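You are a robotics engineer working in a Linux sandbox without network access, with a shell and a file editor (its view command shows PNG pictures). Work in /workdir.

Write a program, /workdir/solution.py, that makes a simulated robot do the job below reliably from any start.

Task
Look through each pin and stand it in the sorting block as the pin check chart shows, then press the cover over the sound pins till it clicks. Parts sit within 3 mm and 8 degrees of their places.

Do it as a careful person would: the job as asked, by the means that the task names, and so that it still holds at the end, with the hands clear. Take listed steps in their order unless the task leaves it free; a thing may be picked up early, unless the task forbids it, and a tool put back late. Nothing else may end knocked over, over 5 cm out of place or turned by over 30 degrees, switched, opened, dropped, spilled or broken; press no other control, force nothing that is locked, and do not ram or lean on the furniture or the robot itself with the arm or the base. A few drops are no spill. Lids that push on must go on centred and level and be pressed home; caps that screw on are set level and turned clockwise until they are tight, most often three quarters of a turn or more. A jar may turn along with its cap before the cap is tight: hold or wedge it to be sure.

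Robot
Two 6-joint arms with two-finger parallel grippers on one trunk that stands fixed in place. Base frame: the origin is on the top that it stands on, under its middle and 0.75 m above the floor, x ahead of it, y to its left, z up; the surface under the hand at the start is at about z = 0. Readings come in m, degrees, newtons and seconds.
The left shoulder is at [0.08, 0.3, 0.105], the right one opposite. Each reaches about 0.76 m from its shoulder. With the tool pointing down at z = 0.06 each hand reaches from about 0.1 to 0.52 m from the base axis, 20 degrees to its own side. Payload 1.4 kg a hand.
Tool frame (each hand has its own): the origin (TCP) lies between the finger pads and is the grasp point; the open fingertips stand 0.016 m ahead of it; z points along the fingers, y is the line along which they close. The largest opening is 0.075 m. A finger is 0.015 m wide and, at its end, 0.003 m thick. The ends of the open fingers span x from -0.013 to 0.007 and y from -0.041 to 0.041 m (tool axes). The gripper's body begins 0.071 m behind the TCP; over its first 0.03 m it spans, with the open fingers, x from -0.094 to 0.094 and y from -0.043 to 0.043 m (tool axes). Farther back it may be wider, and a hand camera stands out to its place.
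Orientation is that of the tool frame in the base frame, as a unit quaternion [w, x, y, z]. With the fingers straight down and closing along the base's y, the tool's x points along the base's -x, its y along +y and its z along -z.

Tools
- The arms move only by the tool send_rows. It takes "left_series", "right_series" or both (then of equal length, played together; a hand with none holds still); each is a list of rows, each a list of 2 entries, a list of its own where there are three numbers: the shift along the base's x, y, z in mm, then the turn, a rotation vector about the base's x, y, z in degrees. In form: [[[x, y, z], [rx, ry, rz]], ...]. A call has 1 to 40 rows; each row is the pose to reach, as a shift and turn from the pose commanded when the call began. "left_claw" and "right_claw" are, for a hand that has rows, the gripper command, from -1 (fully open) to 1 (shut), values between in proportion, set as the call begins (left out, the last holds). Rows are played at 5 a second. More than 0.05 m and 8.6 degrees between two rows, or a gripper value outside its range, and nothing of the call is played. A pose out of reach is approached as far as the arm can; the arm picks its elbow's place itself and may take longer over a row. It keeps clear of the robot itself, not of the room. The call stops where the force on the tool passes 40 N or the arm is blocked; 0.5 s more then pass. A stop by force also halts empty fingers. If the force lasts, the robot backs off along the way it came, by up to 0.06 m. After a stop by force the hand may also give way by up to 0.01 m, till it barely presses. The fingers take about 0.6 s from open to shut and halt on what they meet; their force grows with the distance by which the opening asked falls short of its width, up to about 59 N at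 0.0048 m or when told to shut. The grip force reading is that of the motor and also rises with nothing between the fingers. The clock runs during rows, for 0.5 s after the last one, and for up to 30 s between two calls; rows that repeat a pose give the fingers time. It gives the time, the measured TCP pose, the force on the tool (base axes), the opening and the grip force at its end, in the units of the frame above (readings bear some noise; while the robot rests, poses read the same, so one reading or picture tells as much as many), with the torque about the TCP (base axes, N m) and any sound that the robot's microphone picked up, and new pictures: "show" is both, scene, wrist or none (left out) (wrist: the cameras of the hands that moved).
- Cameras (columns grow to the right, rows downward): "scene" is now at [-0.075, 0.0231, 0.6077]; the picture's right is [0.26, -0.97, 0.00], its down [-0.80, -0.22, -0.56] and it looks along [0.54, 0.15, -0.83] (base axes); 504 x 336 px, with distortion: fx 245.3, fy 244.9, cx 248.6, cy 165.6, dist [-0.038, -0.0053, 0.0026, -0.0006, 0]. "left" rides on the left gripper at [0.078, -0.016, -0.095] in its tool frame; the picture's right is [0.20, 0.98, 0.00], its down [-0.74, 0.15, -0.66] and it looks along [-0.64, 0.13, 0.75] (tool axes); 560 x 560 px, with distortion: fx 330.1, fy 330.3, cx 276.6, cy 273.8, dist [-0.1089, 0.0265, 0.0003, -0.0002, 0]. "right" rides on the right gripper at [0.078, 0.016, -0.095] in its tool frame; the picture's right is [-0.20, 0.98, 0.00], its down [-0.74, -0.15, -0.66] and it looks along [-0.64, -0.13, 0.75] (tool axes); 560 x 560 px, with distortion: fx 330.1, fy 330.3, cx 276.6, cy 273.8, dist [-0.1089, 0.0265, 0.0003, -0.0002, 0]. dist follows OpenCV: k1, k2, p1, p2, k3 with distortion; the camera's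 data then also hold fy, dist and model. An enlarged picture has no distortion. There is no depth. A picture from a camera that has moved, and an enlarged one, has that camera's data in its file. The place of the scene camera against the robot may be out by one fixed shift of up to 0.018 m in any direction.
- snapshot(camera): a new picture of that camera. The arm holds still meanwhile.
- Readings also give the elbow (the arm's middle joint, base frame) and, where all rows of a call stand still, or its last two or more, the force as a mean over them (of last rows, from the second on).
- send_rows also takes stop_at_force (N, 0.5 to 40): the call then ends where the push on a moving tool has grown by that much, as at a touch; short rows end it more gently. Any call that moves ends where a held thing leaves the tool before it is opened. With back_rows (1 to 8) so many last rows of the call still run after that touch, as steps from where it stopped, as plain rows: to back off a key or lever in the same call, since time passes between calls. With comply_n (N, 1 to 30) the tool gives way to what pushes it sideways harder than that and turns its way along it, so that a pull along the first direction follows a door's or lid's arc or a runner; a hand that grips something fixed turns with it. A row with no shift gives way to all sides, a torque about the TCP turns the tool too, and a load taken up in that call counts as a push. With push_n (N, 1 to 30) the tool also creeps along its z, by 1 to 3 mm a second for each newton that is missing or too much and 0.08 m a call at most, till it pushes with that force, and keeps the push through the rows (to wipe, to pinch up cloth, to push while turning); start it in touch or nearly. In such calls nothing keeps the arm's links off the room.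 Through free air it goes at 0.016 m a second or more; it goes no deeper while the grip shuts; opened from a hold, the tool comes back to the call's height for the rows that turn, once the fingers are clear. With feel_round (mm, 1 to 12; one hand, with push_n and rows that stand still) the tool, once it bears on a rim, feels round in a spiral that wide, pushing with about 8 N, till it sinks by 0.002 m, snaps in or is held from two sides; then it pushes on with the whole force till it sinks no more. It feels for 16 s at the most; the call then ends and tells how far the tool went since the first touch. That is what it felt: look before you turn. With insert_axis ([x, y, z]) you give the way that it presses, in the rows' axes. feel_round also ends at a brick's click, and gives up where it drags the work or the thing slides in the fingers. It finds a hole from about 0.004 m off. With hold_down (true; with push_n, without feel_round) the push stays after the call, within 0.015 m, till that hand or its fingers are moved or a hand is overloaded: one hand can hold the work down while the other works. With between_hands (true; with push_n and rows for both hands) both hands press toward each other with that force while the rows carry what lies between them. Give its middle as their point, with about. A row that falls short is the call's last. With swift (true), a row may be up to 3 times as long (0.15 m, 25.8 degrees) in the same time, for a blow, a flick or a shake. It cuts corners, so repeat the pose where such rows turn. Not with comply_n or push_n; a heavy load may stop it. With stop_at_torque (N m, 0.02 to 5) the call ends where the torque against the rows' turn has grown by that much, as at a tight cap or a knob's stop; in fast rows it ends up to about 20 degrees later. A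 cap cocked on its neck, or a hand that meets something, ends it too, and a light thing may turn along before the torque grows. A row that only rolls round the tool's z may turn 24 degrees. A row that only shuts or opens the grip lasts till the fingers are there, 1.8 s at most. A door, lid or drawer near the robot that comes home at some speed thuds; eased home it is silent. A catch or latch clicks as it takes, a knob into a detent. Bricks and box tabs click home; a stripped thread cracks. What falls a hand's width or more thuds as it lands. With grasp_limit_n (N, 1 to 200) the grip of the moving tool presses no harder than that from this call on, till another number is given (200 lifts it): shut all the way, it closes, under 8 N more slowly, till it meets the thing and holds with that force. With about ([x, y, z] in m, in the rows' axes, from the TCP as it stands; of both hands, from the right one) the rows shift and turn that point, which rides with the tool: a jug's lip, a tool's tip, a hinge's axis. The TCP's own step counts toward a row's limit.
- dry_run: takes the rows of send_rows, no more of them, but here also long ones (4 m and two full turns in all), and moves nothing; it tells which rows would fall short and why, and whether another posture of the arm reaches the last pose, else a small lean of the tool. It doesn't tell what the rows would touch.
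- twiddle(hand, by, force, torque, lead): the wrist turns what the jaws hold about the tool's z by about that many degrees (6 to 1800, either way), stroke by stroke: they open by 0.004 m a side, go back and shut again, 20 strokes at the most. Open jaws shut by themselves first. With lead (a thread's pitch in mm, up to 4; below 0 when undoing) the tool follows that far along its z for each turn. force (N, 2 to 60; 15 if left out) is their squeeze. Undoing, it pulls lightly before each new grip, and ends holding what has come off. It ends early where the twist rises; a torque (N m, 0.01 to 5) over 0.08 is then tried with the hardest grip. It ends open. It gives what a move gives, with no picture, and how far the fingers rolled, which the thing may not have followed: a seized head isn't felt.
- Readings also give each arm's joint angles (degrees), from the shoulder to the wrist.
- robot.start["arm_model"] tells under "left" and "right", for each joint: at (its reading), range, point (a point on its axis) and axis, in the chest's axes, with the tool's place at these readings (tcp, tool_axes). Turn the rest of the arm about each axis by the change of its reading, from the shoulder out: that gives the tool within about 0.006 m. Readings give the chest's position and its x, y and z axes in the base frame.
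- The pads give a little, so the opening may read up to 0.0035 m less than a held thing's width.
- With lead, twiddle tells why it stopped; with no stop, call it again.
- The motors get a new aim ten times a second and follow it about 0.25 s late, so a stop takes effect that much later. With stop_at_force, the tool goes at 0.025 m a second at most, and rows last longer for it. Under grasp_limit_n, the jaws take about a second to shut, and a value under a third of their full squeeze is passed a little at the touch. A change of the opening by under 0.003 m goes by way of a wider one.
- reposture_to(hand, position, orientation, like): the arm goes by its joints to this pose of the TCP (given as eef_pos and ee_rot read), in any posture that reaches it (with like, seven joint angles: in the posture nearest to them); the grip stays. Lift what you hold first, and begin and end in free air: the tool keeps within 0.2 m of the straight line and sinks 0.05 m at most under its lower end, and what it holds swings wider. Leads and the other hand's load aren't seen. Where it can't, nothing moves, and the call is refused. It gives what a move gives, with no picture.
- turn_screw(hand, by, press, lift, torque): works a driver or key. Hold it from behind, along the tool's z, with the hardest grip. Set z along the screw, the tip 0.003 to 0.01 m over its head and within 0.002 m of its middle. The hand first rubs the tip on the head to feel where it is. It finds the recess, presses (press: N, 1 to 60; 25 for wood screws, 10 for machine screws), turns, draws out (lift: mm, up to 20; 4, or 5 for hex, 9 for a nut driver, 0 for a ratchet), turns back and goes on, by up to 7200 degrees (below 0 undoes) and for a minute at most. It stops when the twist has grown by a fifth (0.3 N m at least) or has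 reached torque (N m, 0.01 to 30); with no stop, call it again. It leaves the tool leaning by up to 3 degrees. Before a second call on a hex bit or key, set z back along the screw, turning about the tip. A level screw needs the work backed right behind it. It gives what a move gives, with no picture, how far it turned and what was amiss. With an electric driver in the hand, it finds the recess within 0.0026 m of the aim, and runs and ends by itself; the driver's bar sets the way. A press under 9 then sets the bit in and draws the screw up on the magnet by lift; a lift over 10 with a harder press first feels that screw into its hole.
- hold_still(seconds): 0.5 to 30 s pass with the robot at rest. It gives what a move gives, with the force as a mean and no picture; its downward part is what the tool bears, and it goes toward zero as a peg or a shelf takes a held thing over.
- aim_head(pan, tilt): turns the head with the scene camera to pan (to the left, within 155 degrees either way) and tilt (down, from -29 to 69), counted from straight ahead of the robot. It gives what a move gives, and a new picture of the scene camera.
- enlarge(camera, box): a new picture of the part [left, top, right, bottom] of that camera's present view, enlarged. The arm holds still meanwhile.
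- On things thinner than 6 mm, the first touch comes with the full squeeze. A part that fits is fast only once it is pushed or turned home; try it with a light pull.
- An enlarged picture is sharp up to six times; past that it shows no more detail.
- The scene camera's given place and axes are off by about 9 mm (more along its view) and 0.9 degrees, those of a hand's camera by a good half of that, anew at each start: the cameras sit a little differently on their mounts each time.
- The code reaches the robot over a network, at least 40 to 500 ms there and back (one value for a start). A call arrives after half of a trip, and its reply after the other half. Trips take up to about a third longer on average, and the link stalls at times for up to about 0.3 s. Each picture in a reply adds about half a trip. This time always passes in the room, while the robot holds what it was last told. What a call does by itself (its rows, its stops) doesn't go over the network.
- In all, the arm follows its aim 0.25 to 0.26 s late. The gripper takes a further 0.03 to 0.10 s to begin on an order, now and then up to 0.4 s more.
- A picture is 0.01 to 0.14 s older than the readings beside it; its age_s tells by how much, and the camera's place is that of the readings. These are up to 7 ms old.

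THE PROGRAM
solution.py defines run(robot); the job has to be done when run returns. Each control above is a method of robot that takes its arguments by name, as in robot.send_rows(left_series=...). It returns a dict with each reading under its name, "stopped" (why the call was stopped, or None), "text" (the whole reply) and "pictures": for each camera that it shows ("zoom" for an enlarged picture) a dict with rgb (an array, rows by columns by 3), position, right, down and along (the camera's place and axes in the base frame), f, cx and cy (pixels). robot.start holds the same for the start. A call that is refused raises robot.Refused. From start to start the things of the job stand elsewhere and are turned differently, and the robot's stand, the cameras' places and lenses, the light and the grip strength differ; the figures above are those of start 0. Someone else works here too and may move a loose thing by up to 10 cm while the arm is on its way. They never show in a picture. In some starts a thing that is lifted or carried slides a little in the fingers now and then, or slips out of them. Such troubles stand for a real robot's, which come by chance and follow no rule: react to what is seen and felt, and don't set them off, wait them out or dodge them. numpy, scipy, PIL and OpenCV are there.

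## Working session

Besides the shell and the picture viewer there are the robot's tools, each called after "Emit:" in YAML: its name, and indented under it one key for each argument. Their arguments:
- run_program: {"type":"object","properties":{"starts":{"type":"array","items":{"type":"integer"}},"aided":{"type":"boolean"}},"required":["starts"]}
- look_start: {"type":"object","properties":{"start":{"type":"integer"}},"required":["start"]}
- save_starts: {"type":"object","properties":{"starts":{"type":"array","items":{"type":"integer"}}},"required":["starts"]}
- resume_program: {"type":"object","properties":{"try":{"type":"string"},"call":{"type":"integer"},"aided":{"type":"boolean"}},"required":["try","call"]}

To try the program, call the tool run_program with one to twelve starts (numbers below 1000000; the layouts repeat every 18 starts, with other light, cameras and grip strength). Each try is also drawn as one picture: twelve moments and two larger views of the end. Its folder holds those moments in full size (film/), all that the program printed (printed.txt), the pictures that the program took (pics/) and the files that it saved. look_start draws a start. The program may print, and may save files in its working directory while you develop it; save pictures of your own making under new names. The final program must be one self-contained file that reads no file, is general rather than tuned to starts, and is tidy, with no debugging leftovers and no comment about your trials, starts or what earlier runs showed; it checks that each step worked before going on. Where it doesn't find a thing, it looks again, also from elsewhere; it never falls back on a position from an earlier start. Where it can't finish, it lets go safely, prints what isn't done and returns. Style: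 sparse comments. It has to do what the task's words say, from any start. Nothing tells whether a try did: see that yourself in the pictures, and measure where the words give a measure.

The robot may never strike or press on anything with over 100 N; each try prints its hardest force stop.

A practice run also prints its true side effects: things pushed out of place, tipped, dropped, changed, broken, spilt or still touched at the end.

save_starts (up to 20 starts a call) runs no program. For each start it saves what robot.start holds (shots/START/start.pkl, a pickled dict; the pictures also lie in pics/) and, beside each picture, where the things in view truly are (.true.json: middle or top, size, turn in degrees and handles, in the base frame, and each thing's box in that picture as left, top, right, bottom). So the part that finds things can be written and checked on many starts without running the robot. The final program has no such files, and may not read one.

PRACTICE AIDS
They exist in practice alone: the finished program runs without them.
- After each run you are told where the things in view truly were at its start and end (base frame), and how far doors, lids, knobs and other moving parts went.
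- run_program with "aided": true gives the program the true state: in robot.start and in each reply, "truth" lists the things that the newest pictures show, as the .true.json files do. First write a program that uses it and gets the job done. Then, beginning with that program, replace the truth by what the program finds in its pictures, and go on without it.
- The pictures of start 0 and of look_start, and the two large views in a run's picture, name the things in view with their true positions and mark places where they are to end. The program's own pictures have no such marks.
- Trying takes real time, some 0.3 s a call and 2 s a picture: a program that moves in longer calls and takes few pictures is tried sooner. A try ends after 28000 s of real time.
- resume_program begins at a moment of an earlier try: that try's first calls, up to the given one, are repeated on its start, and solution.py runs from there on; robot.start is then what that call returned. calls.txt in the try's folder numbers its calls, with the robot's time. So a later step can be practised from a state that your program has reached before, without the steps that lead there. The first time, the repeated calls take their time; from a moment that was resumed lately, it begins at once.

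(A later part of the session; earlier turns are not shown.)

```bash
cd /workdir; ls; wc -l src/*; cat src/10_geom.py src/20_arm.py
```

```text
__pycache__
build.py
core.py
dev.py
ed.py
lib0.py
mont.py
pics
pics.py
runs
shots
show.py
solution.py
src
start0
tmp
vis0.py
  105 src/10_geom.py
  221 src/20_arm.py
  167 src/30_cam.py
  106 src/40_find.py
   76 src/50_room.py
  123 src/60_job.py
  798 total
"""Check clevis pins, stand them in the sorting block, and press the cover over the sound ones.

Lengths are in metres, angles in radians, poses are 4x4 matrices. The sorting block is the
reference for everything: the head and both arms are calibrated against it while the job runs.
"""
import itertools

import cv2
import numpy as np
from scipy.optimize import least_squares
from scipy.spatial.transform import Rotation

DEG = np.pi / 180
X, Y, Z = 0, 1, 2
inv, norm = np.linalg.inv, np.linalg.norm


class Snag(Exception):
    """A step did not work out."""


# ---------------------------------------------------------------- geometry

def turn(axis, angle):
    angle = np.asarray(angle, float)
    pose = np.broadcast_to(np.eye(4), angle.shape + (4, 4)).copy()
    i, j = (axis + 1) % 3, (axis + 2) % 3
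    pose[..., i, i] = pose[..., j, j] = np.cos(angle)
    pose[..., j, i], pose[..., i, j] = np.sin(angle), -np.sin(angle)
    return pose


def vec(*parts):
    return np.stack(np.broadcast_arrays(*parts), -1).astype(float)


def shift(x=0.0, y=0.0, z=0.0):
    offset = vec(x, y, z)
    pose = np.broadcast_to(np.eye(4), offset.shape[:-1] + (4, 4)).copy()
    pose[..., :3, 3] = offset
    return pose


def twist(six):
    pose = shift(*six[:3])
    pose[:3, :3] = Rotation.from_rotvec(six[3:]).as_matrix()
    return pose


def spin(pose):
    return Rotation.from_matrix(pose[..., :3, :3]).as_rotvec()


def place(pose):
    return pose[..., :3, 3]


def untwist(pose):
    return np.concatenate([place(pose), spin(pose)], -1)


def heading(pose):
    return np.arctan2(pose[..., 1, 0], pose[..., 0, 0])


def flat(x, y, z, yaw):
    return shift(x, y, z) @ turn(Z, yaw)


def carry(pose, points):
    points = np.asarray(points, float)
    origin = place(pose) if pose.ndim == 2 else place(pose)[..., None, :]
    return points @ pose[..., :3, :3].swapaxes(-1, -2) + origin


def unit(v):
    return v / norm(v, axis=-1, keepdims=True)


def steps(low, high, step):
    return np.linspace(low, high, int(round((high - low) / step)) + 1)


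def grid(*axes):
    return [a.ravel() for a in np.meshgrid(*axes, indexing="ij")]


def corners(xs, ys, zs):
    return vec(*grid(xs, ys, zs))


# ---------------------------------------------------------------- the parts

RADIUS, LONG, SHORT = 0.006, 0.048, 0.038
TOP, DEPTH, RIM = 0.027, 0.017, 0.0073
# In the block's frame: origin under the white block's middle, x away from the robot.
WHITE, RED = (-0.032, 0.032, -0.080, 0.080), (-0.052, 0.052, -0.2338, -0.1154)
PLATE = (-0.060, 0.060, -0.240, 0.112)
HOLES = [("sound", x, y) for x in (0.016, -0.016) for y in (0.064, 0.032, 0.0, -0.032, -0.064)]
HOLES += [(kind, x, y) for kind, x in (("blocked", 0.034), ("rusty", 0.0))
          for y in (-0.1334, -0.1656)]
HOLES += [("short", -0.034, -0.1334)]
MIDDLE = np.array([0.0, -0.07, TOP])
COVER = np.array([0.071, 0.167, 0.060])
KNOB = np.array([0.012, 0.045, 0.016])


# ---------------------------------------------------------------- arms

LINKS = np.array([0.264, 0.245, 0.07395])
FLANGE = shift(0.16635, 0, -0.044) @ turn(Y, 90 * DEG)
DOWN = turn(Y, 180 * DEG)
LOW = np.array([-140, -88, -62, -88, -88, -118]) * DEG
HIGH = np.array([140, 118, 85, 88, 88, 118]) * DEG
PARKED = np.array([0, -40, 12, 20, 0, 0]) * DEG
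# Spread of the calibration: foot pose, joint zeros, camera mount, link lengths.
TRIM = np.r_[0.015, 0.015, 0.005, np.array([0.6, 0.6, 1.5, 1.5, 2, 2, 3, 3, 5]) * DEG,
             [0.004] * 3, [0.6 * DEG] * 3, [0.002] * 3]
PLAY = np.r_[[0.0006] * 3, [0.15 * DEG] * 3]
FINGER = np.array([(0.006, 0.016), (-0.006, 0.016), (-0.032, -0.011), (-0.053, -0.030),
                   (-0.071, -0.041), (-0.091, -0.050), (-0.094, -0.071), (0.007, -0.071),
                   (0.007, -0.045), (0.007, -0.011)])


def frames(q, links=LINKS):
    """Shoulder, elbow, both wrist joints and the tool, seen from the arm's foot."""
    q = np.moveaxis(q, -1, 0)
    shoulder = turn(Z, q[0]) @ shift(0.02) @ turn(Y, q[1])
    elbow = shoulder @ shift(z=links[0]) @ turn(Y, q[2])
    pitch = elbow @ shift(links[1], 0, 0.06) @ turn(Y, q[3])
    wrist = pitch @ shift(links[2]) @ turn(Z, q[4])
    return shoulder, elbow, pitch, wrist, wrist @ turn(X, q[5]) @ FLANGE


def angles(tool, links=LINKS):
    """Inverse of frames; NaN where the pose is out of reach."""
    wrist = tool @ inv(FLANGE)
    x, y, z = np.moveaxis(place(wrist), -1, 0)
    swing, out = np.arctan2(y, x), np.hypot(x, y)
    m = turn(Z, -swing) @ wrist
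    pitch = np.arctan2(-m[..., 2, 0], m[..., 0, 0])
    r, z = out - 0.02 - links[2] * np.cos(pitch), z + links[2] * np.sin(pitch)
    upper, fore, span = links[0], np.hypot(links[1], 0.06), np.hypot(r, z)
    span = np.where((span < upper + fore) & (span > 0.05), span, np.nan)
    lean = np.arctan2(r, z) - np.arccos((upper**2 + span**2 - fore**2) / (2 * upper * span))
    bend = (np.pi / 2 + np.arctan2(0.06, links[1])
            - np.arccos((upper**2 + fore**2 - span**2) / (2 * upper * fore)))
    return vec(swing, lean, bend, (pitch - lean - bend + np.pi) % (2 * np.pi) - np.pi,
               np.arcsin(np.clip(m[..., 1, 0], -1, 1)), np.arctan2(-m[..., 1, 2], m[..., 1, 1]))


def slack(q):
    """Distance from the joint limits; also runs out as the wrist comes over the arm's foot."""
    lean, fore, pitch = np.moveaxis(np.cumsum(q[..., 1:4], -1), -1, 0)
    out = 0.02 + LINKS @ np.array([np.sin(lean), np.cos(fore), np.cos(pitch)]).reshape(3, -1)
    out = out.reshape(lean.shape) + 0.06 * np.sin(fore)
    limits = np.minimum(q - LOW, HIGH - q).min(-1)
    return np.nan_to_num(np.minimum(limits, (out - 0.065) * 4), nan=-1.0)


def lean_tool(azimuth, tilt):
    """Fingers down, their tips swung toward the azimuth by the tilt."""
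    return turn(Z, azimuth) @ turn(Y, -tilt) @ DOWN


def finger_points(profile, width, side):
    x, z = profile.T
    thick = np.interp(z, [-0.071, -0.045, -0.011, 0.016], [0.032, 0.030, 0.009, 0.003])
    return np.vstack([vec(x, side * (width / 2 + share * thick), z) for share in (0, 1)])


def hand_balls(width, side):
    """The hand as balls (x, y, z, radius) in the tool's frame."""
    outline = np.vstack([np.linspace(a, b, int(norm(b - a) / 0.008) + 1, endpoint=False)
                         for a, b in zip(FINGER, np.roll(FINGER, -1, 0))])
    skin = np.vstack([finger_points(outline, width, 1), finger_points(outline, width, -1),
                      corners(steps(-0.094, 0.007, 0.02), steps(-0.05, 0.05, 0.02), [-0.071]),
                      corners([-0.094, -0.044, 0.007], [-0.05, 0, 0.05], [-0.09])])
    motor = [(-0.044, 0, z, 0.034) for z in (-0.11, -0.14, -0.17)] + [(-0.085, 0, -0.12, 0.025)]
    stalk = [(x, -side * x * 0.2, -0.13 + x * 0.2, 0.012) for x in (0.0, 0.02, 0.04, 0.06)]
    camera = [(0.089, -side * 0.018, -0.108, 0.019)]
    return np.vstack([np.c_[skin, np.zeros(len(skin))], motor, stalk, camera])


class Arm:
    def __init__(self, link, name):
        self.link, self.name, self.side = link, name, 1 if name == "left" else -1
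        self.foot = shift(0.06, 0.3 * self.side, 0.105)
        self.aim = self.reading()
        self.mount = inv(self.aim) @ Camera(link.state["pictures"][name]).pose
        self.trim, self.sightings, self.load = np.zeros(len(TRIM)), [], None

    def sense(self, what):
        return np.asarray(self.link.state[f"{self.name}_{what}"], float)

    def reading(self):
        pose = shift(*self.sense("eef_pos"))
        pose[:3, :3] = Rotation.from_quat(np.roll(self.sense("ee_rot"), -1)).as_matrix()
        return pose

    @property
    def width(self):
        return float(self.sense("gripper_width"))

    @property
    def q(self):
        return angles(inv(self.foot) @ self.reading())

    @property
    def q_aim(self):
        return angles(inv(self.foot) @ self.aim)

    @property
    def base(self):
        return self.foot @ twist(self.trim[:6])

    def frames(self, q, trim=None):
        trim = self.trim if trim is None else trim
        base = self.foot @ twist(trim[:6])
        return [base @ f for f in frames(q + trim[6:12], LINKS + trim[18:])]

    def tool(self, q=None):
        return self.frames(self.q if q is None else q)[-1]

    def solve(self, tool):
        return angles(inv(self.base) @ tool, LINKS + self.trim[18:]) - self.trim[6:12]

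    @property
    def lens(self):
        return self.mount @ twist(self.trim[12:18])

    def eye(self, q, trim=None):
        trim = self.trim if trim is None else trim
        return self.frames(q, trim)[-1] @ self.mount @ twist(trim[12:18])

    def calibrate(self, pose, spread):
        """Take in one measured pose of the hand's camera and fit the arm's model anew."""
        weight = np.linalg.cholesky(inv(spread + np.diag(PLAY**2))).T
        self.sightings.append((self.q, inv(pose), weight))
        q, back, weights = map(np.array, zip(*self.sightings))

        def misfit(scaled):
            error = (weights @ untwist(back @ self.eye(q, scaled * TRIM))[..., None]).ravel()
            return np.r_[error / (1 + (error / 3)**2)**0.25, scaled]

        self.trim = least_squares(misfit, self.trim / TRIM, method="lm").x * TRIM

    def view(self, picture):
        """The hand camera's picture, placed in the room, with the hand itself masked."""
        camera = Camera(picture, self.lens)
        pieces = [corners([-0.094, 0.012], [-0.056, 0.056], [-0.066, -0.09])]
        for side, rows in itertools.product((1, -1), ([0, 1, 2, 9], [2, 3, 4, 5, 6, 7, 8, 9])):
            pieces.append(finger_points(FINGER[rows], self.width, side))
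        camera.hide(pieces, 4 if len(self.sightings) > 3 else 14)
        camera.pose = self.tool() @ self.lens
        return camera

    def rows(self, path, pace):
        """Reading poses along a path of joint angles, eased in and out."""
        path = np.vstack([self.q_aim, path])
        fine = np.vstack([np.linspace(a, b, 12, endpoint=False) for a, b in zip(path, path[1:])]
                         + [path[-1]])
        poses = frames(fine)[-1]
        change = untwist(inv(poses[:-1]) @ poses[1:])
        cost = np.max([norm(change[:, :3], axis=1) / 0.04, norm(change[:, 3:], axis=1) / (7 * DEG),
                       abs(np.diff(fine, axis=0)).max(1) / (9 * DEG)], 0)
        cost = np.r_[0, np.cumsum(cost / pace + 1e-9)]
        share = np.cumsum(np.r_[0.5, np.ones(int(cost[-1])), 0.5, 0.2])
        q = vec(*[np.interp(share / share[-1] * cost[-1], cost, joint) for joint in fine.T])
        return self.foot @ frames(np.vstack([q, q[-1]]))[-1]

    def encode(self, poses):
        moves = (place(poses) - place(self.aim)) * 1000
        turns = spin(poses @ inv(self.aim)) / DEG
        return {f"{self.name}_series": np.stack([moves, turns], 1).tolist()}

    def play(self, poses, opening=None, look=False, **options):
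        if opening is not None:
            options[f"{self.name}_claw"] = float(np.clip(1 - 2 * opening / 0.075, -1, 1))
        while len(poses):
            near = norm(spin(poses[:40] @ inv(self.aim)), axis=1) < 165 * DEG
            count = len(near) if near.all() else int(near.argmin())
            part, poses = poses[:count], poses[count:]
            if look and not len(poses):
                options["show"] = "wrist"
            reply = self.link.call("send_rows", **self.encode(part), **options)
            self.aim = self.reading() if reply["stopped"] else part[-1]
            if reply["stopped"]:
                raise Snag(f"{self.name} arm stopped: {reply['stopped']}")
        return self.view(reply["pictures"][self.name]) if look else None

    def follow(self, path, pace=1.0, **options):
        return self.play(self.rows(path, pace), **options)

    def line(self, tool):
        start = self.tool(self.q_aim)
        swing = spin(inv(start) @ tool)
        poses = np.array([start @ twist(np.r_[0, 0, 0, swing * t]) for t in steps(0.125, 1, 0.125)])
        poses[:, :3, 3] = np.linspace(place(start), place(tool), 9)[1:]
        path = self.solve(poses)
        if slack(path).min() < 0:
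            raise Snag(f"{self.name} arm is at the end of its reach")
        return path

    def slide(self, tool, pace=0.5, **options):
        return self.follow(self.line(tool), pace, **options)

    def grip(self, opening, **options):
        return self.play(np.array([self.aim] * 4), opening=opening, **options)


class Link:
    """The robot, with its latest readings."""

    def __init__(self, robot):
        self.robot, self.state, self.heard = robot, robot.start, ""

    def call(self, control, **arguments):
        try:
            reply = getattr(self.robot, control)(**arguments)
        except self.robot.Refused as reason:
            raise Snag(f"{control} refused: {reason}") from None
        if "left_eef_pos" in reply:
            self.state = reply
            self.heard += reply["text"]
        return reply
```

```bash
cd /workdir; cat src/30_cam.py src/40_find.py
```

```text
# ---------------------------------------------------------------- cameras

def sample(image, uv):
    shape = uv.shape[:-1]
    uv = np.clip(uv, -9, 9000).astype(np.float32).reshape(-1, shape[-1], 2)
    values = cv2.remap(image, uv, None, cv2.INTER_LINEAR, borderMode=cv2.BORDER_REPLICATE)
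    return values.reshape(shape + image.shape[2:])


def blur(image, sigma):
    return cv2.GaussianBlur(image.astype(np.float32), (0, 0), sigma)


def tint(rgb, a=0, b=1):
    """Log ratio of two colour channels: by default low on the mat, about zero on steel."""
    return np.log((rgb[..., a] + 8) / (rgb[..., b] + 8))


class Camera:
    def __init__(self, picture, pose=None):
        self.rgb = np.asarray(picture["rgb"], np.float32)
        self.focus = np.array([picture["f"], picture.get("fy", picture["f"])])
        self.centre = np.array([picture["cx"], picture["cy"]])
        self.dist = np.array(picture.get("dist", np.zeros(5)), float)
        if pose is None:
            u, _, v = np.linalg.svd(np.array([picture[k] for k in ("right", "down", "along")]).T)
            pose = shift(*picture["position"])
            pose[:3, :3] = u @ v
        self.pose = pose
        self.open = np.zeros(self.rgb.shape[:2], np.float32)
        self.open[2:-2, 2:-2] = 1

    def pixels(self, points, pose=None):
        x, y, z = np.moveaxis(carry(inv(self.pose if pose is None else pose), points), -1, 0)
        x, y = x / np.maximum(z, 1e-3), y / np.maximum(z, 1e-3)
        k1, k2, p1, p2, k3 = self.dist
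        r = np.minimum(x * x + y * y, 2.5)
        gain = 1 + r * (k1 + r * (k2 + r * k3))
        return vec(x * gain + 2 * p1 * x * y + p2 * (r + 2 * x * x),
                   y * gain + 2 * p2 * x * y + p1 * (r + 2 * y * y)) * self.focus + self.centre

    def hide(self, pieces, margin):
        """Mask what lies behind these convex bodies."""
        for points in pieces:
            if carry(inv(self.pose), points)[:, 2].min() > 0.005:
                hull = cv2.convexHull(np.clip(self.pixels(points), -9000, 9000).astype(np.int32))
                cv2.fillConvexPoly(self.open, hull, 0)
                cv2.polylines(self.open, [hull], True, 0, 2 * margin + 1)

    def colours(self, points):
        """The colour at each point, and whether it is in sight."""
        uv = self.pixels(points)
        return sample(self.rgb, uv), sample(self.open, uv) > 0.99


def block_edges(block, filled=()):
    """Points on the rims of the holes and of both blocks, with the way to their bright side."""
    points, inward = [], []
    ring = vec(np.cos(np.arange(16) * np.pi / 8), np.sin(np.arange(16) * np.pi / 8), 0)
    for index, (_, x, y) in enumerate(HOLES):
        if index not in filled:
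            points.append(ring * RIM + (x, y, TOP))
            inward.append(ring)
    for x0, x1, y0, y1 in (WHITE, RED):
        loop = vec([x0, x1, x1, x0], [y0, y0, y1, y1], TOP)
        for a, b in zip(loop, np.roll(loop, -1, 0)):
            points.append(np.linspace(a, b, 22)[1:-1])
            inward.append(np.tile(np.cross([0, 0, 1], unit(b - a)), (20, 1)))
    return carry(block, np.vstack(points)), np.vstack(inward) @ block[:3, :3].T


def search_pose(camera, block, span):
    """Try turns of the camera within the span till the block's edges fall into place."""
    points, inward = (a[::2] for a in block_edges(block))
    image = np.log(blur(camera.rgb[..., 0], 1.5) + 15)
    image[camera.open == 0] = np.nan
    sight = unit(carry(inv(camera.pose) @ block, MIDDLE))
    reach = steps(-1, 1, 0.5 * DEG / span) * np.minimum(span, 8 * DEG) * camera.focus[0]
    offsets = vec(*grid(reach, reach))[:, None]
    best = (-1.0,)
    for roll, nearer in zip(*grid(steps(-span, span, 2 * DEG), (-0.02, 0, 0.02))):
        pose = camera.pose @ twist(np.r_[sight * nearer, sight * roll])
        bright, dark = (sample(image, camera.pixels(points + inward * d, pose) + offsets)
                        for d in (0.004, -0.005))
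        score = np.nansum(np.clip(bright - dark, -0.4, 0.4), 1)
        if score.max() > best[0]:
            best = score.max(), pose, offsets[score.argmax()]
    _, pose, offset = best
    seen = points[sample(camera.open, camera.pixels(points, pose) + offset) > 0]
    goal = camera.pixels(seen, pose) + offset
    fit = least_squares(lambda d: np.r_[(camera.pixels(seen, pose @ twist(d)) - goal).ravel(),
                                        d[:3] * 300], np.zeros(6))
    return pose @ twist(fit.x)


def fit_pose(camera, block, pose, prior, filled=(), ranges=(7, 5, 3, 2)):
    """Refine a camera pose on the block's edges: the share of them that fit, pose, covariance."""
    points, inward = block_edges(block, filled)
    image = blur(camera.rgb[..., 0], 0.6)
    change = np.zeros(6)
    for reach in ranges:
        now = pose @ twist(change)
        uv = camera.pixels(points, now)
        along = camera.pixels(points + np.cross(inward, [0, 0, 1e-4]), now) - uv
        normal = unit(along[:, ::-1] * (1, -1) + 1e-12)
        normal *= np.sign(((camera.pixels(points + inward * 1e-4, now) - uv) * normal).sum(1))[:, None]
        offsets = steps(-reach - 1, reach + 1, 0.25)
        lines = uv[:, None] + normal[:, None] * offsets[:, None]
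        profile, visible = sample(image, lines), sample(camera.open, lines).min(1) > 0.99
        rise, offsets = profile[:, 4:] - profile[:, :-4], offsets[2:-2]
        peak = (rise * np.exp(-0.5 * (offsets / reach)**2)).argmax(1)
        inner = np.clip(peak, 2, len(offsets) - 3)
        a, b, c = (rise[np.arange(len(peak)), inner + k] for k in (-2, 0, 2))
        found = offsets[inner] + np.clip(0.25 * (a - c) / np.minimum(a - 2 * b + c, -1e-3), -0.5, 0.5)
        good = visible & (peak == inner) & (b > 0.04 * profile.mean(1))
        if good.sum() < 25:
            return 0.0, pose, None
        at, edge, normal = points[good], (uv + normal * found[:, None])[good], normal[good]

        def misfit(scaled):
            error = ((camera.pixels(at, pose @ twist(scaled * prior)) - edge) * normal).sum(1)
            soft = reach / 4
            return np.r_[np.sign(error) * soft * np.sqrt(np.log1p((error / soft)**2)), scaled]

        fit = least_squares(misfit, change / prior, method="lm")
        change = fit.x * prior
    share = (abs(fit.fun[:-6]) < 0.55).sum() / max(visible.sum(), 50)
    return share, pose @ twist(change), inv(fit.jac.T @ fit.jac) * np.outer(prior, prior)


def locate(camera, block, span, filled=()):
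    """Search and refine; the rows of holes repeat, so one pitch either way is tried as well."""
    best = fit_pose(camera, block, search_pose(camera, block, span), doubt(0.03, 4), filled)
    others = [fit_pose(camera, block, block @ shift(y=y) @ inv(block) @ best[1], doubt(0.03, 4), filled)
              for y in (-0.032, 0.032) if best[0] < 0.85]
    return max([best] + others, key=lambda fit: fit[0])


def doubt(metres, degrees):
    return np.r_[[metres] * 3, [degrees * DEG] * 3]


def plane(xs, ys, z):
    return vec(xs[:, None], ys[None], z)


def spot_block(camera):
    """Rough pose of the sorting block: a white slab with a red one on its right."""
    cell = 0.004
    xs, ys = steps(0.0, 0.52, cell), steps(-0.7, 0.6, cell)
    rgb, seen = camera.colours(plane(xs, ys, TOP))
    red = (seen & (tint(rgb) > 0.6) & (rgb[..., 0] > 70)).astype(np.float32)
    white = (seen & (abs(tint(rgb)) < 0.3) & (rgb.min(-1) > 110)).astype(np.float32)
    patch, best = plane(steps(-0.18, 0.18, cell), steps(-0.28, 0.28, cell), 0), (0.45, None)
    for yaw in steps(-30, 30, 3) * DEG:
        x, y, _ = np.moveaxis(carry(turn(Z, -yaw), patch), -1, 0)
        score = 0
        for image, (x0, x1, y0, y1) in ((white, WHITE), (red, RED)):
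            outside = np.max([x0 - x, x - x1, y0 - y, y - y1], 0)
            inner, border = outside < 0, (outside > 0.004) & (outside < 0.025)
            score = score + cv2.filter2D(image, -1, inner / inner.sum() - border / border.sum()) / 2
        i, j = np.unravel_index(score.argmax(), score.shape)
        if score[i, j] > best[0]:
            best = score[i, j], flat(xs[i], ys[j], 0, yaw)
    return best[1]


# ---------------------------------------------------------------- finding things

class Pin:
    def __init__(self, pose, length, rusty):
        self.pose, self.length, self.rusty = pose, length, rusty
        self.kind, self.tried = None, []

    @property
    def guess(self):
        return self.kind or ("rusty" if self.rusty else "short" if self.length < 0.043 else "sound")


def off_mat(rgb, seen, cell):
    """From 0 on the mat to 1 on slim things that are not green."""
    shade = tint(rgb)
    usual = np.median(shade[seen])
    coded = np.clip(np.where(seen, shade, usual) * 80 + 200, 0, 255).astype(np.uint8)
    mat = np.minimum(cv2.medianBlur(coded, int(0.03 / cell) * 2 + 1) / 80 - 2.5, 0.4 * usual)
    image = (np.clip((shade - mat) / np.maximum(-mat, 0.2), 0, 1) * seen).astype(np.float32)
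    size = int(0.018 / cell) * 2 + 1
    disc = cv2.getStructuringElement(cv2.MORPH_ELLIPSE, (size, size))
    return image - cv2.dilate(cv2.morphologyEx(image, cv2.MORPH_OPEN, disc), np.ones((3, 3)))


def find_pins(camera, xs, ys):
    """Rough poses of the pins lying in this area."""
    cell, points = xs[1] - xs[0], plane(xs, ys, RADIUS)
    rgb, seen = camera.colours(points)
    if seen.sum() < 500:
        return []
    image = np.maximum(off_mat(blur(rgb, 0.001 / cell), seen, cell), 0)
    _, labels, boxes, _ = cv2.connectedComponentsWithStats((image > 0.4).astype(np.uint8))
    image[(boxes[:, 2:4].max(1) * cell > 0.12)[labels] & (labels > 0)] = 0
    patch, yaws = plane(*[steps(-20, 20, 1) * cell] * 2, 0), steps(0, 170, 10) * DEG
    scores = []
    for yaw in yaws:
        u, v, _ = np.moveaxis(abs(carry(turn(Z, -yaw), patch)), -1, 0)
        body, flanks = (u < 0.022) & (v < 0.0045), (u < 0.022) & (abs(v - 0.012) < 0.002)
        scores.append(cv2.filter2D(image, -1, body / body.sum() - 0.7 * flanks / flanks.sum()))
    best, which, poses = np.max(scores, 0), np.argmax(scores, 0), []
    while best.max() > 0.38:
        i, j = np.unravel_index(best.argmax(), best.shape)
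        poses.append(flat(xs[i], ys[j], RADIUS, yaws[which[i, j]]))
        u, v, _ = np.moveaxis(abs(carry(inv(poses[-1]), points)), -1, 0)
        best[(u < 0.042) & (v < 0.011)] = 0
    return poses


def measure_pin(camera, pose, free=0.015):
    """Refine a pin within the x-y plane of its pose; its sides show up to x = free."""
    us, vs = steps(-0.04, 0.04, 0.0004), steps(-0.022, 0.022, 0.0004)
    for _ in range(3):
        rgb, seen = camera.colours(carry(pose, plane(us, vs, 0)))
        rgb = blur(rgb, 1.0)
        shade = tint(rgb)
        beside = seen & (abs(vs) > 0.009) & (abs(us) < 0.03)[:, None]
        body = seen & (abs(vs) < 0.003) & ((us > -0.015) & (us < free))[:, None]
        if beside.sum() < 400 or body.sum() < 200:
            return None
        mat, metal = np.median(shade[beside]), np.percentile(shade[body], 65)
        if metal - mat < 0.07:
            return None
        cover = np.clip((shade - mat) / (metal - mat) * 2 - 0.4, 0, 1)
        rows = (us > -0.017) & (us < free)
        weight = (cover * seen * (abs(vs) < 0.009))[rows] + 1e-6
        slope, aside = np.polyfit(us[rows], weight @ vs / weight.sum(1), 1, w=weight.sum(1))
        pose = pose @ flat(0, aside, 0, np.arctan(slope))
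        run = np.cumsum(cover[:, abs(vs - aside) < 0.002].mean(1) - 0.5)
        first = np.argmin(np.where(us < -0.006, run, np.inf))
        last = np.argmax(np.where(us > 0.006, run, -np.inf))
        ends = us[[first, last]] + 0.0002
        sight = carry(inv(pose), place(camera.pose)) - vec(ends, 0, 0)
        ends += np.array([0.005, -0.005]) * abs(sight[:, 0]) / norm(sight[:, 1:], axis=1)
        pose = pose @ shift(ends.mean())
        free -= ends.mean() if free < 0.015 else 0
    if not 0.028 < np.ptp(ends) < 0.06:
        return None
    return Pin(pose, np.ptp(ends), np.median(tint(rgb, 0, 2)[body]) > 0.5)


def footprints(camera, test, low, high, xs, ys):
    """Pose, length and width of upright things of one colour that reach from low to high."""
    mask = np.ones((len(xs), len(ys)), bool)
    for z in (low, high):
        rgb, seen = camera.colours(plane(xs, ys, z))
        mask &= seen & test(blur(rgb, 0.6))
    mask = cv2.morphologyEx(mask.astype(np.uint8), cv2.MORPH_OPEN, np.ones((3, 3)))
    count, labels = cv2.connectedComponents(mask)
    found = []
    for label in range(1, count):
        i, j = np.nonzero(labels == label)
        points = np.c_[xs[i], ys[j]]
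        size, axes = np.linalg.eigh(np.cov(points.T))
        found.append((flat(*points.mean(0), 0, np.arctan2(axes[1, 1], axes[0, 1])),
                      *np.sqrt(12 * size[::-1])))
    return sorted(found, key=lambda thing: -thing[1] * thing[2])


def knob_green(rgb):
    return (tint(rgb, 1, 2) - np.median(tint(rgb, 1, 2)) > 0.2) & (tint(rgb) < -0.4)


def brown(rgb):
    return tint(rgb) > 0.2
```

```bash
cd /workdir; cat src/50_room.py src/60_job.py; cat dev.py; cat solution.py; cat ed.py build.py pics.py
```

```text
# ---------------------------------------------------------------- keeping clear

def box(pose, xs, ys, height, radius=0.0):
    """An obstacle standing on the table, with rounded edges."""
    middle = pose @ shift(np.mean(xs), np.mean(ys), -place(pose)[2])
    return middle, np.array([np.ptp(xs) / 2, np.ptp(ys) / 2, height]) - radius, radius


def post(x, y, radius, height):
    return box(shift(x, y), (-radius, radius), (-radius, radius), height, radius)


def clearance(arm, q, obstacles, width, load=None):
    """The least gap between the arm and the obstacles, the table or its own upper arm."""
    shoulder, elbow, pitch, wrist, tool = arm.frames(np.atleast_2d(q))
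    balls = hand_balls(width, arm.side)
    if load is not None:
        balls = np.vstack([balls, load])
    fore = [place(elbow) + t * (place(pitch) - place(elbow)) for t in (0.25, 0.5, 0.75, 1)]
    points = np.concatenate([carry(tool, balls[:, :3]), np.stack(fore + [place(wrist)], 1)], 1)
    radii = np.r_[balls[:, 3], [0.042] * 5]
    own = carry(inv(shoulder), points[:, :-5])
    own[..., 2] -= np.clip(own[..., 2], 0, LINKS[0])
    gap = (norm(own, axis=-1) - radii[:-5]).min(1) - 0.04
    bulky = np.r_[balls[:, 2] < -0.02, [True] * 5]
    gap = np.minimum(gap, (points[..., 2] - radii)[:, bulky].min(1))
    low, high = points.min(1) - 0.08, points.max(1) + 0.08
    for pose, half, radius in obstacles:
        extent = abs(pose[:3, :3]) @ (half + radius)
        near = ((place(pose) + extent > low) & (place(pose) - extent < high)).all(1)
        if near.any():
            beyond = abs(carry(inv(pose), points[near].reshape(-1, 3))) - half
            apart = norm(np.maximum(beyond, 0), axis=1) + np.minimum(beyond.max(1), 0)
            gap[near] = np.minimum(gap[near], (apart.reshape(-1, len(radii)) - radii).min(1) - radius)
    return gap


def headroom(arm, q, width, load=None):
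    """Height of the lowest point of the hand and its load."""
    balls = hand_balls(width, arm.side)
    balls = balls if load is None else np.vstack([balls, load])
    return (carry(arm.tool(np.atleast_2d(q)), balls[:, :3])[..., 2] - balls[:, 3]).min(1)


def route(arm, goal, obstacles, width, load=None):
    """Joint angles leading to the goal through free air, or None."""
    start = arm.q_aim

    def gaps(q):
        return np.minimum(clearance(arm, q, obstacles, width, load), headroom(arm, q, width, load))

    ends = np.minimum(gaps(np.array([start, goal])) - 0.002, 0.02)

    def free(path):
        q = np.vstack([np.linspace(a, b, int(abs(b - a).max() / (2.5 * DEG)) + 2)
                       for a, b in zip([start] + path, path)])
        away = norm(place(arm.tool(q))[:, None] - place(arm.tool(q[[0, -1]])), axis=-1)
        needed = np.minimum((ends + 0.1 * np.maximum(away - 0.02, 0)).min(1), 0.02)
        if slack(q).min() < min(0, slack(start)):
            return False
        return all((gaps(q[k::3]) >= needed[k::3]).all() for k in range(min(3, len(q))))

    def raised(q, amount, fold):
        return np.clip(q - np.array([0, 1, fold, 0, 0, 0]) * amount * DEG,
                       LOW + 4 * DEG, HIGH - 4 * DEG)

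    options = [[goal]]
    for amount, fold in itertools.product((8, 16, 28, 45), (0, 0.8, -0.5)):
        first, last = raised(start, amount, fold), raised(goal, amount, fold)
        options += [[(first + last) / 2, goal], [first, last, goal]]
        if amount > 20:
            between = np.r_[(start[0] + goal[0]) / 2, PARKED[1:]]
            options += [[first, between, last, goal]]
    return next((np.array(path) for path in options if free(path)), None)


# ---------------------------------------------------------------- the job

class Job:
    def __init__(self, robot):
        self.link = Link(robot)
        self.arms = [Arm(self.link, "left"), Arm(self.link, "right")]
        self.block = self.head = self.cover = None
        self.lying, self.clutter, self.filled = [], [], {}

    def obstacles(self, without=None):
        feet = [place(arm.base) for arm in self.arms]
        mast = np.mean(feet, 0) - (0.06, 0, 0)
        things = [post(x, y, 0.058, 0.15) for x, y, _ in feet] + [post(*mast[:2], 0.05, 0.7)]
        if self.block is None:
            return things
        things += [box(self.block, part[:2], part[2:], height)
                   for part, height in ((WHITE, TOP), (RED, TOP), (PLATE, 0.008))]
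        things += [box(self.block, (0.24, 0.6), (-1, 1), 0.03),
                   box(self.block, (0.26, 0.6), (-1, 1), 0.33)]
        for index in self.filled:
            things.append(post(*place(self.hole(index))[:2], RADIUS + 0.001, TOP - DEPTH + LONG + 0.003))
        return things + self.clutter

    def hole(self, index):
        return self.block @ shift(*HOLES[index][1:], TOP)

    def travel(self, arm, goal, opening=None, **options):
        width = max(arm.width, opening or 0)
        path = route(arm, goal, self.obstacles(), width, arm.load)
        if path is None:
            raise Snag(f"no free way for the {arm.name} arm")
        view = arm.follow(path, opening=opening, **options)
        if norm(place(arm.reading()) - place(arm.aim)) > 0.02:
            arm.aim = arm.reading()
            raise Snag(f"{arm.name} arm fell short")
        return view

    def park(self):
        for arm in self.arms:
            if abs(arm.q_aim - PARKED).max() > 2 * DEG:
                self.travel(arm, PARKED)

    def aim_head(self, pan, tilt):
        reply = self.link.call("aim_head", pan=float(pan), tilt=float(tilt))
        self.head = Camera(reply["pictures"]["scene"])

    def zoom(self, points):
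        """An enlarged head picture that holds these points."""
        uv, size = self.head.pixels(points), np.array(self.head.rgb.shape[1::-1])
        low, high = np.clip(uv.min(0), 0, size), np.clip(uv.max(0), 0, size)
        half = np.round(size / 2 * max(((high - low) / size).max(), 1 / 6))
        middle = np.clip(np.round((low + high) / 2), half, size - half)
        frame = [int(v) for v in np.r_[middle - half, middle + half]]
        reply = self.link.call("enlarge", camera="scene", box=frame)
        return Camera(reply["pictures"]["zoom"], self.head.pose)

    def sight_head(self, block):
        """The head camera's pose as measured on the block, or None."""
        camera = self.zoom(carry(block, corners((-0.09, 0.09), (-0.28, 0.13), [TOP])))
        camera.hide(self.standing(), 2)
        share, pose, _ = locate(camera, block, 3 * DEG, self.filled)
        return pose if share > 0.6 else None

    def standing(self):
        size = (-RADIUS, RADIUS)
        return [carry(self.hole(index), corners(size, size, (0, LONG - DEPTH)))
                for index in self.filled]

    def find_block(self):
        for pan, tilt in ((0, 58), (-25, 58), (25, 58), (0, 45), (0, 68)):
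            self.aim_head(pan, tilt)
            block = spot_block(self.head)
            if block is None:
                continue
            self.aim_head(np.arctan2(carry(block, MIDDLE)[1], 0.65) / DEG, 58)
            pose = self.sight_head(block)
            if pose is not None:
                moved = self.head.pose @ inv(pose) @ block
                self.block = flat(*place(moved)[:2], 0, heading(moved))
                self.head.pose = self.block @ inv(block) @ pose
                return
        raise Snag("the sorting block was not found")

    def calibrate(self, arm):
        """Show the block to the hand's camera from the places that tell most about the arm."""
        azimuth, tilt, distance, aside = grid(steps(-150, 150, 15) * DEG, steps(-10, 65, 15) * DEG,
                                              (0.2, 0.26, 0.33, 0.42), (-0.3, 0, 0.3))
        tools = lean_tool(azimuth, tilt)
        ahead = unit(vec(-0.33, 0.06 * arm.side + aside, 0.95)) * distance[:, None]
        tools[:, :3, 3] = carry(self.block, MIDDLE) - carry(tools, (place(arm.lens) + ahead)[:, None])[:, 0]
        q = arm.solve(tools)
        sight = unit(place(tools @ arm.lens) - carry(self.block, MIDDLE))
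        keep = (slack(q) > 7 * DEG) & (sight[:, 2] > 0.42) & ((aside == 0) | (distance > 0.25))
        keep[keep] = ((headroom(arm, q[keep], 0.075) > 0.11)
                      & (clearance(arm, q[keep], self.obstacles(), 0.075) > 0.04))
        if not keep.any():
            raise Snag(f"the {arm.name} arm cannot get at the block")
        q, sight, far = q[keep], sight[keep], distance[keep, None] / 0.25
        noise = np.c_[np.tile(0.0006 + 0.0007 * far**2, 3), np.tile(0.2 * DEG * far, 3)]
        effect = np.stack([untwist(inv(arm.eye(q)) @ arm.eye(q, arm.trim + 0.01 * d)) * 100 / noise
                           for d in np.diag(TRIM)], -1)
        gain, known = effect.swapaxes(1, 2) @ effect, np.eye(len(TRIM))
        fresh, order = np.ones(len(q), bool), sight[:, 2] - far[:, 0] * 0.5 - abs(aside[keep])
        for _ in range(12):
            pick = np.argmax(np.where(fresh, order, -np.inf))
            fresh[pick] = False
            camera = self.travel(arm, q[pick], look=True)
            span = (12 if not arm.sightings else 6 if len(arm.sightings) < 4 else 3) * DEG
            share, pose, spread = locate(camera, self.block, span)
            if share > 0.7:
                arm.calibrate(pose, spread)
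                known = known + gain[pick]
                order = np.linalg.slogdet(known + gain)[1] - 0.5 * norm(q - q[pick], axis=1)
            if len(arm.sightings) >= 8:
                return
        if len(arm.sightings) < 5:
            raise Snag(f"the {arm.name} hand's camera does not find the block")

    def tiles(self):
        return [self.zoom(carry(self.block, corners((-0.2, 0.24), ys, [0.0])))
                for ys in ((-0.09, 0.40), (-0.54, -0.05))]
# development only: logging proxy, offline replay
import pickle, time, glob, cv2, numpy as np, os, traceback
def pack(r):
    r=dict(r); P={}
    for k,p in r.get('pictures',{}).items():
        p=dict(p); p['rgb']=cv2.imencode('.png',p['rgb'],[cv2.IMWRITE_PNG_COMPRESSION,1])[1]; P[k]=p
    r['pictures']=P; return r
def unpack(r):
    r=dict(r); r['pictures']={k:dict(p,rgb=cv2.imdecode(p['rgb'],1)) for k,p in r.get('pictures',{}).items()}; return r
class Proxy:
    def __init__(s,robot):
        s.robot=robot; s.start=robot.start; s.Refused=robot.Refused; s.f=open('log.pk','wb'); s.n=0; s.truth={}; s.t=time.time(); s.c=time.process_time()
        pickle.dump(pack(robot.start),s.f)
    def __getattr__(s,name):
        def f(**k):
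            who=[x.name for x in traceback.extract_stack()[:-1] if x.filename.endswith('core.py') and x.name not in('call','play','follow','run','<lambda>','<listcomp>')]
            try: r=getattr(s.robot,name)(**k)
            except s.Refused as e:
                pickle.dump((name,k,who,str(e)),s.f); s.f.flush(); raise
            s.n+=1; pickle.dump((name,k,who,pack(r)),s.f); s.f.flush()
            return {a:b for a,b in r.items() if a!='truth'}
        return f
def find(run): return sorted(glob.glob('/workdir/runs/'+run+'*'))[0] if '/' not in run else run
def read(run):
    f=open(find(run)+'/log.pk','rb'); st=pickle.load(f); L=[]
    while True:
        try: L.append(pickle.load(f))
        except Exception: return st,L
class End(BaseException): pass
class Replay:
    class Refused(Exception): pass
    def __init__(s,run):
        st,s.L=read(run); s.start=unpack(st); s.n=0; s.last=s.start
    def __getattr__(s,name):
        def f(**k):
            if s.n>=len(s.L): raise End('log ended')
            nm,a,who,r=s.L[s.n]
            if nm!=name: raise End(f'diverged at {s.n}: {name} vs {nm} {who}')
            s.n+=1
            if isinstance(r,str): raise s.Refused(r)
            s.last=unpack(r); return s.last
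        return f
import os; os.environ['OMP_NUM_THREADS']='1'
import sys,time; sys.path.insert(0,'/workdir')
import dev
from core import *
np.set_printoptions(precision=1,suppress=True,linewidth=170)
def stage(robot):
    j=Job(robot); j.park(); j.find_block(); print('block',place(j.block)*1000,heading(j.block)/DEG)
    tiles=j.tiles(); by=place(j.block)[1]; xs,ys=steps(0.06,0.54,.0015),steps(by-.6,by+.45,.0015)
    K=[]
    for c in tiles:
        c.hide([carry(j.block,corners(PLATE[:2],PLATE[2:],(0,.008)))],2); K+=footprints(c,knob_green,.059,.07,xs,ys)
    p=max(K,key=lambda k:k[1])[0]
    c=j.zoom(carry(p,corners((-.1,.1),(-.05,.05),(0,.08)))); p=footprints(c,knob_green,.059,.07,xs,ys)[0][0]; print('cover',place(p)*1000,heading(p)/DEG)
    G=lambda P,z,t,dx=0: P@shift(dx,0,z)@lean_tool(0,t*DEG)
    C=[]
    for a in j.arms:
      for f in (0,np.pi):
        for g in (-np.pi/2,np.pi/2):
          for t in (0,10,20,30):
            P=p@turn(Z,f); B=j.block@turn(Z,g)
            C.append((slack(a.solve(np.array([G(P,.078,t),G(P,.145,t),G(B,.145,t),G(B,.07,t)]))).min()/DEG,t,a,P,B))
    s,T,a,p,B=max(C,key=lambda c:min(c[0],10)-c[1]*.1); print(s,T,a.name,heading(p)/DEG,heading(B)/DEG)
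    j.calibrate(a)
    for z,t,dx in ((.14,T,0),(.105,T,0)): j.travel(a,a.solve(G(p,z,t,dx)),look=True,opening=.045)
    a.slide(G(p,.078,T),look=True); a.grip(0,look=True); print('w',a.width,a.sense('finger_force'))
    a.slide(G(p,.145,T),look=True)
    a.slide(G(B,.145,T),look=True); a.slide(G(B,.115,T),look=True); j.zoom(carry(B,corners((-.1,.1),(-.05,.05),(0,.1))))
    for z in (.108,.1,.092,.085,.078,.07,.062,.054,.046):
        j.link.heard=''
        a.slide(G(B,z,T),look=z in(.108,.085)); print(z,(place(a.tool())-place(G(B,z,T)))*1000,round(place(a.tool())[2],4),a.sense('ft_force'),[l for l in j.link.heard.split('\n') if 'sound' in l or 'click' in l])
        if a.sense('ft_force')[2]>22: break
    a.slide(a.tool()); a.grip(.04); a.slide(G(B,.16,T),look=True); j.park(); j.zoom(carry(B,corners((-.1,.1),(-.05,.05),(0,.1))))
def run(robot):
    cv2.setNumThreads(1); p=dev.Proxy(robot); j=stage(p)
    print('real',time.time()-p.t,'cpu',time.process_time()-p.c,'calls',p.n)
import glob,subprocess
def sub(old,new,n=1):
    hits=[(f,open(f).read()) for f in sorted(glob.glob('/workdir/src/*.py'))]
    hits=[(f,t) for f,t in hits if old in t]
    assert sum(t.count(old) for f,t in hits)==n,(old,[(f,t.count(old)) for f,t in hits])
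    for f,t in hits: open(f,'w').write(t.replace(old,new))
    exec(open('/workdir/build.py').read())
import glob
open('/workdir/core.py','w').write(''.join(open(f).read() for f in sorted(glob.glob('/workdir/src/*.py'))))
import sys,dev,cv2,numpy as np,mont
# pics.py run cols scale sel [crop]; sel: a:b range of calls or a word of the caller's name
st,L=dev.read(sys.argv[1]); sel=sys.argv[4]; ims=[]
for i,(n,a,who,r) in enumerate(L):
    if isinstance(r,str) or not r['pictures']: continue
    ok=False
    for s in sel.split(','):
        if ':' in s: x,y=s.split(':'); ok|=int(x or 0)<=i+1<=int(y or 99999)
        elif s.isdigit(): ok|=i+1==int(s)
        else: ok|=s in who
    if ok:
        for p in dev.unpack(r)['pictures'].values():
            im=p['rgb'][...,::-1].copy()
            if len(sys.argv)>5: c=list(map(int,sys.argv[5].split(','))); im=im[c[1]:c[3],c[0]:c[2]].copy()
            cv2.putText(im,f"{i+1} {who[-2:]}",(3,14),0,.45,(0,255,255),1); ims.append(im)
mont.mont('/workdir/tmp/a.png',ims,int(sys.argv[2]),float(sys.argv[3])); print(len(ims))
```

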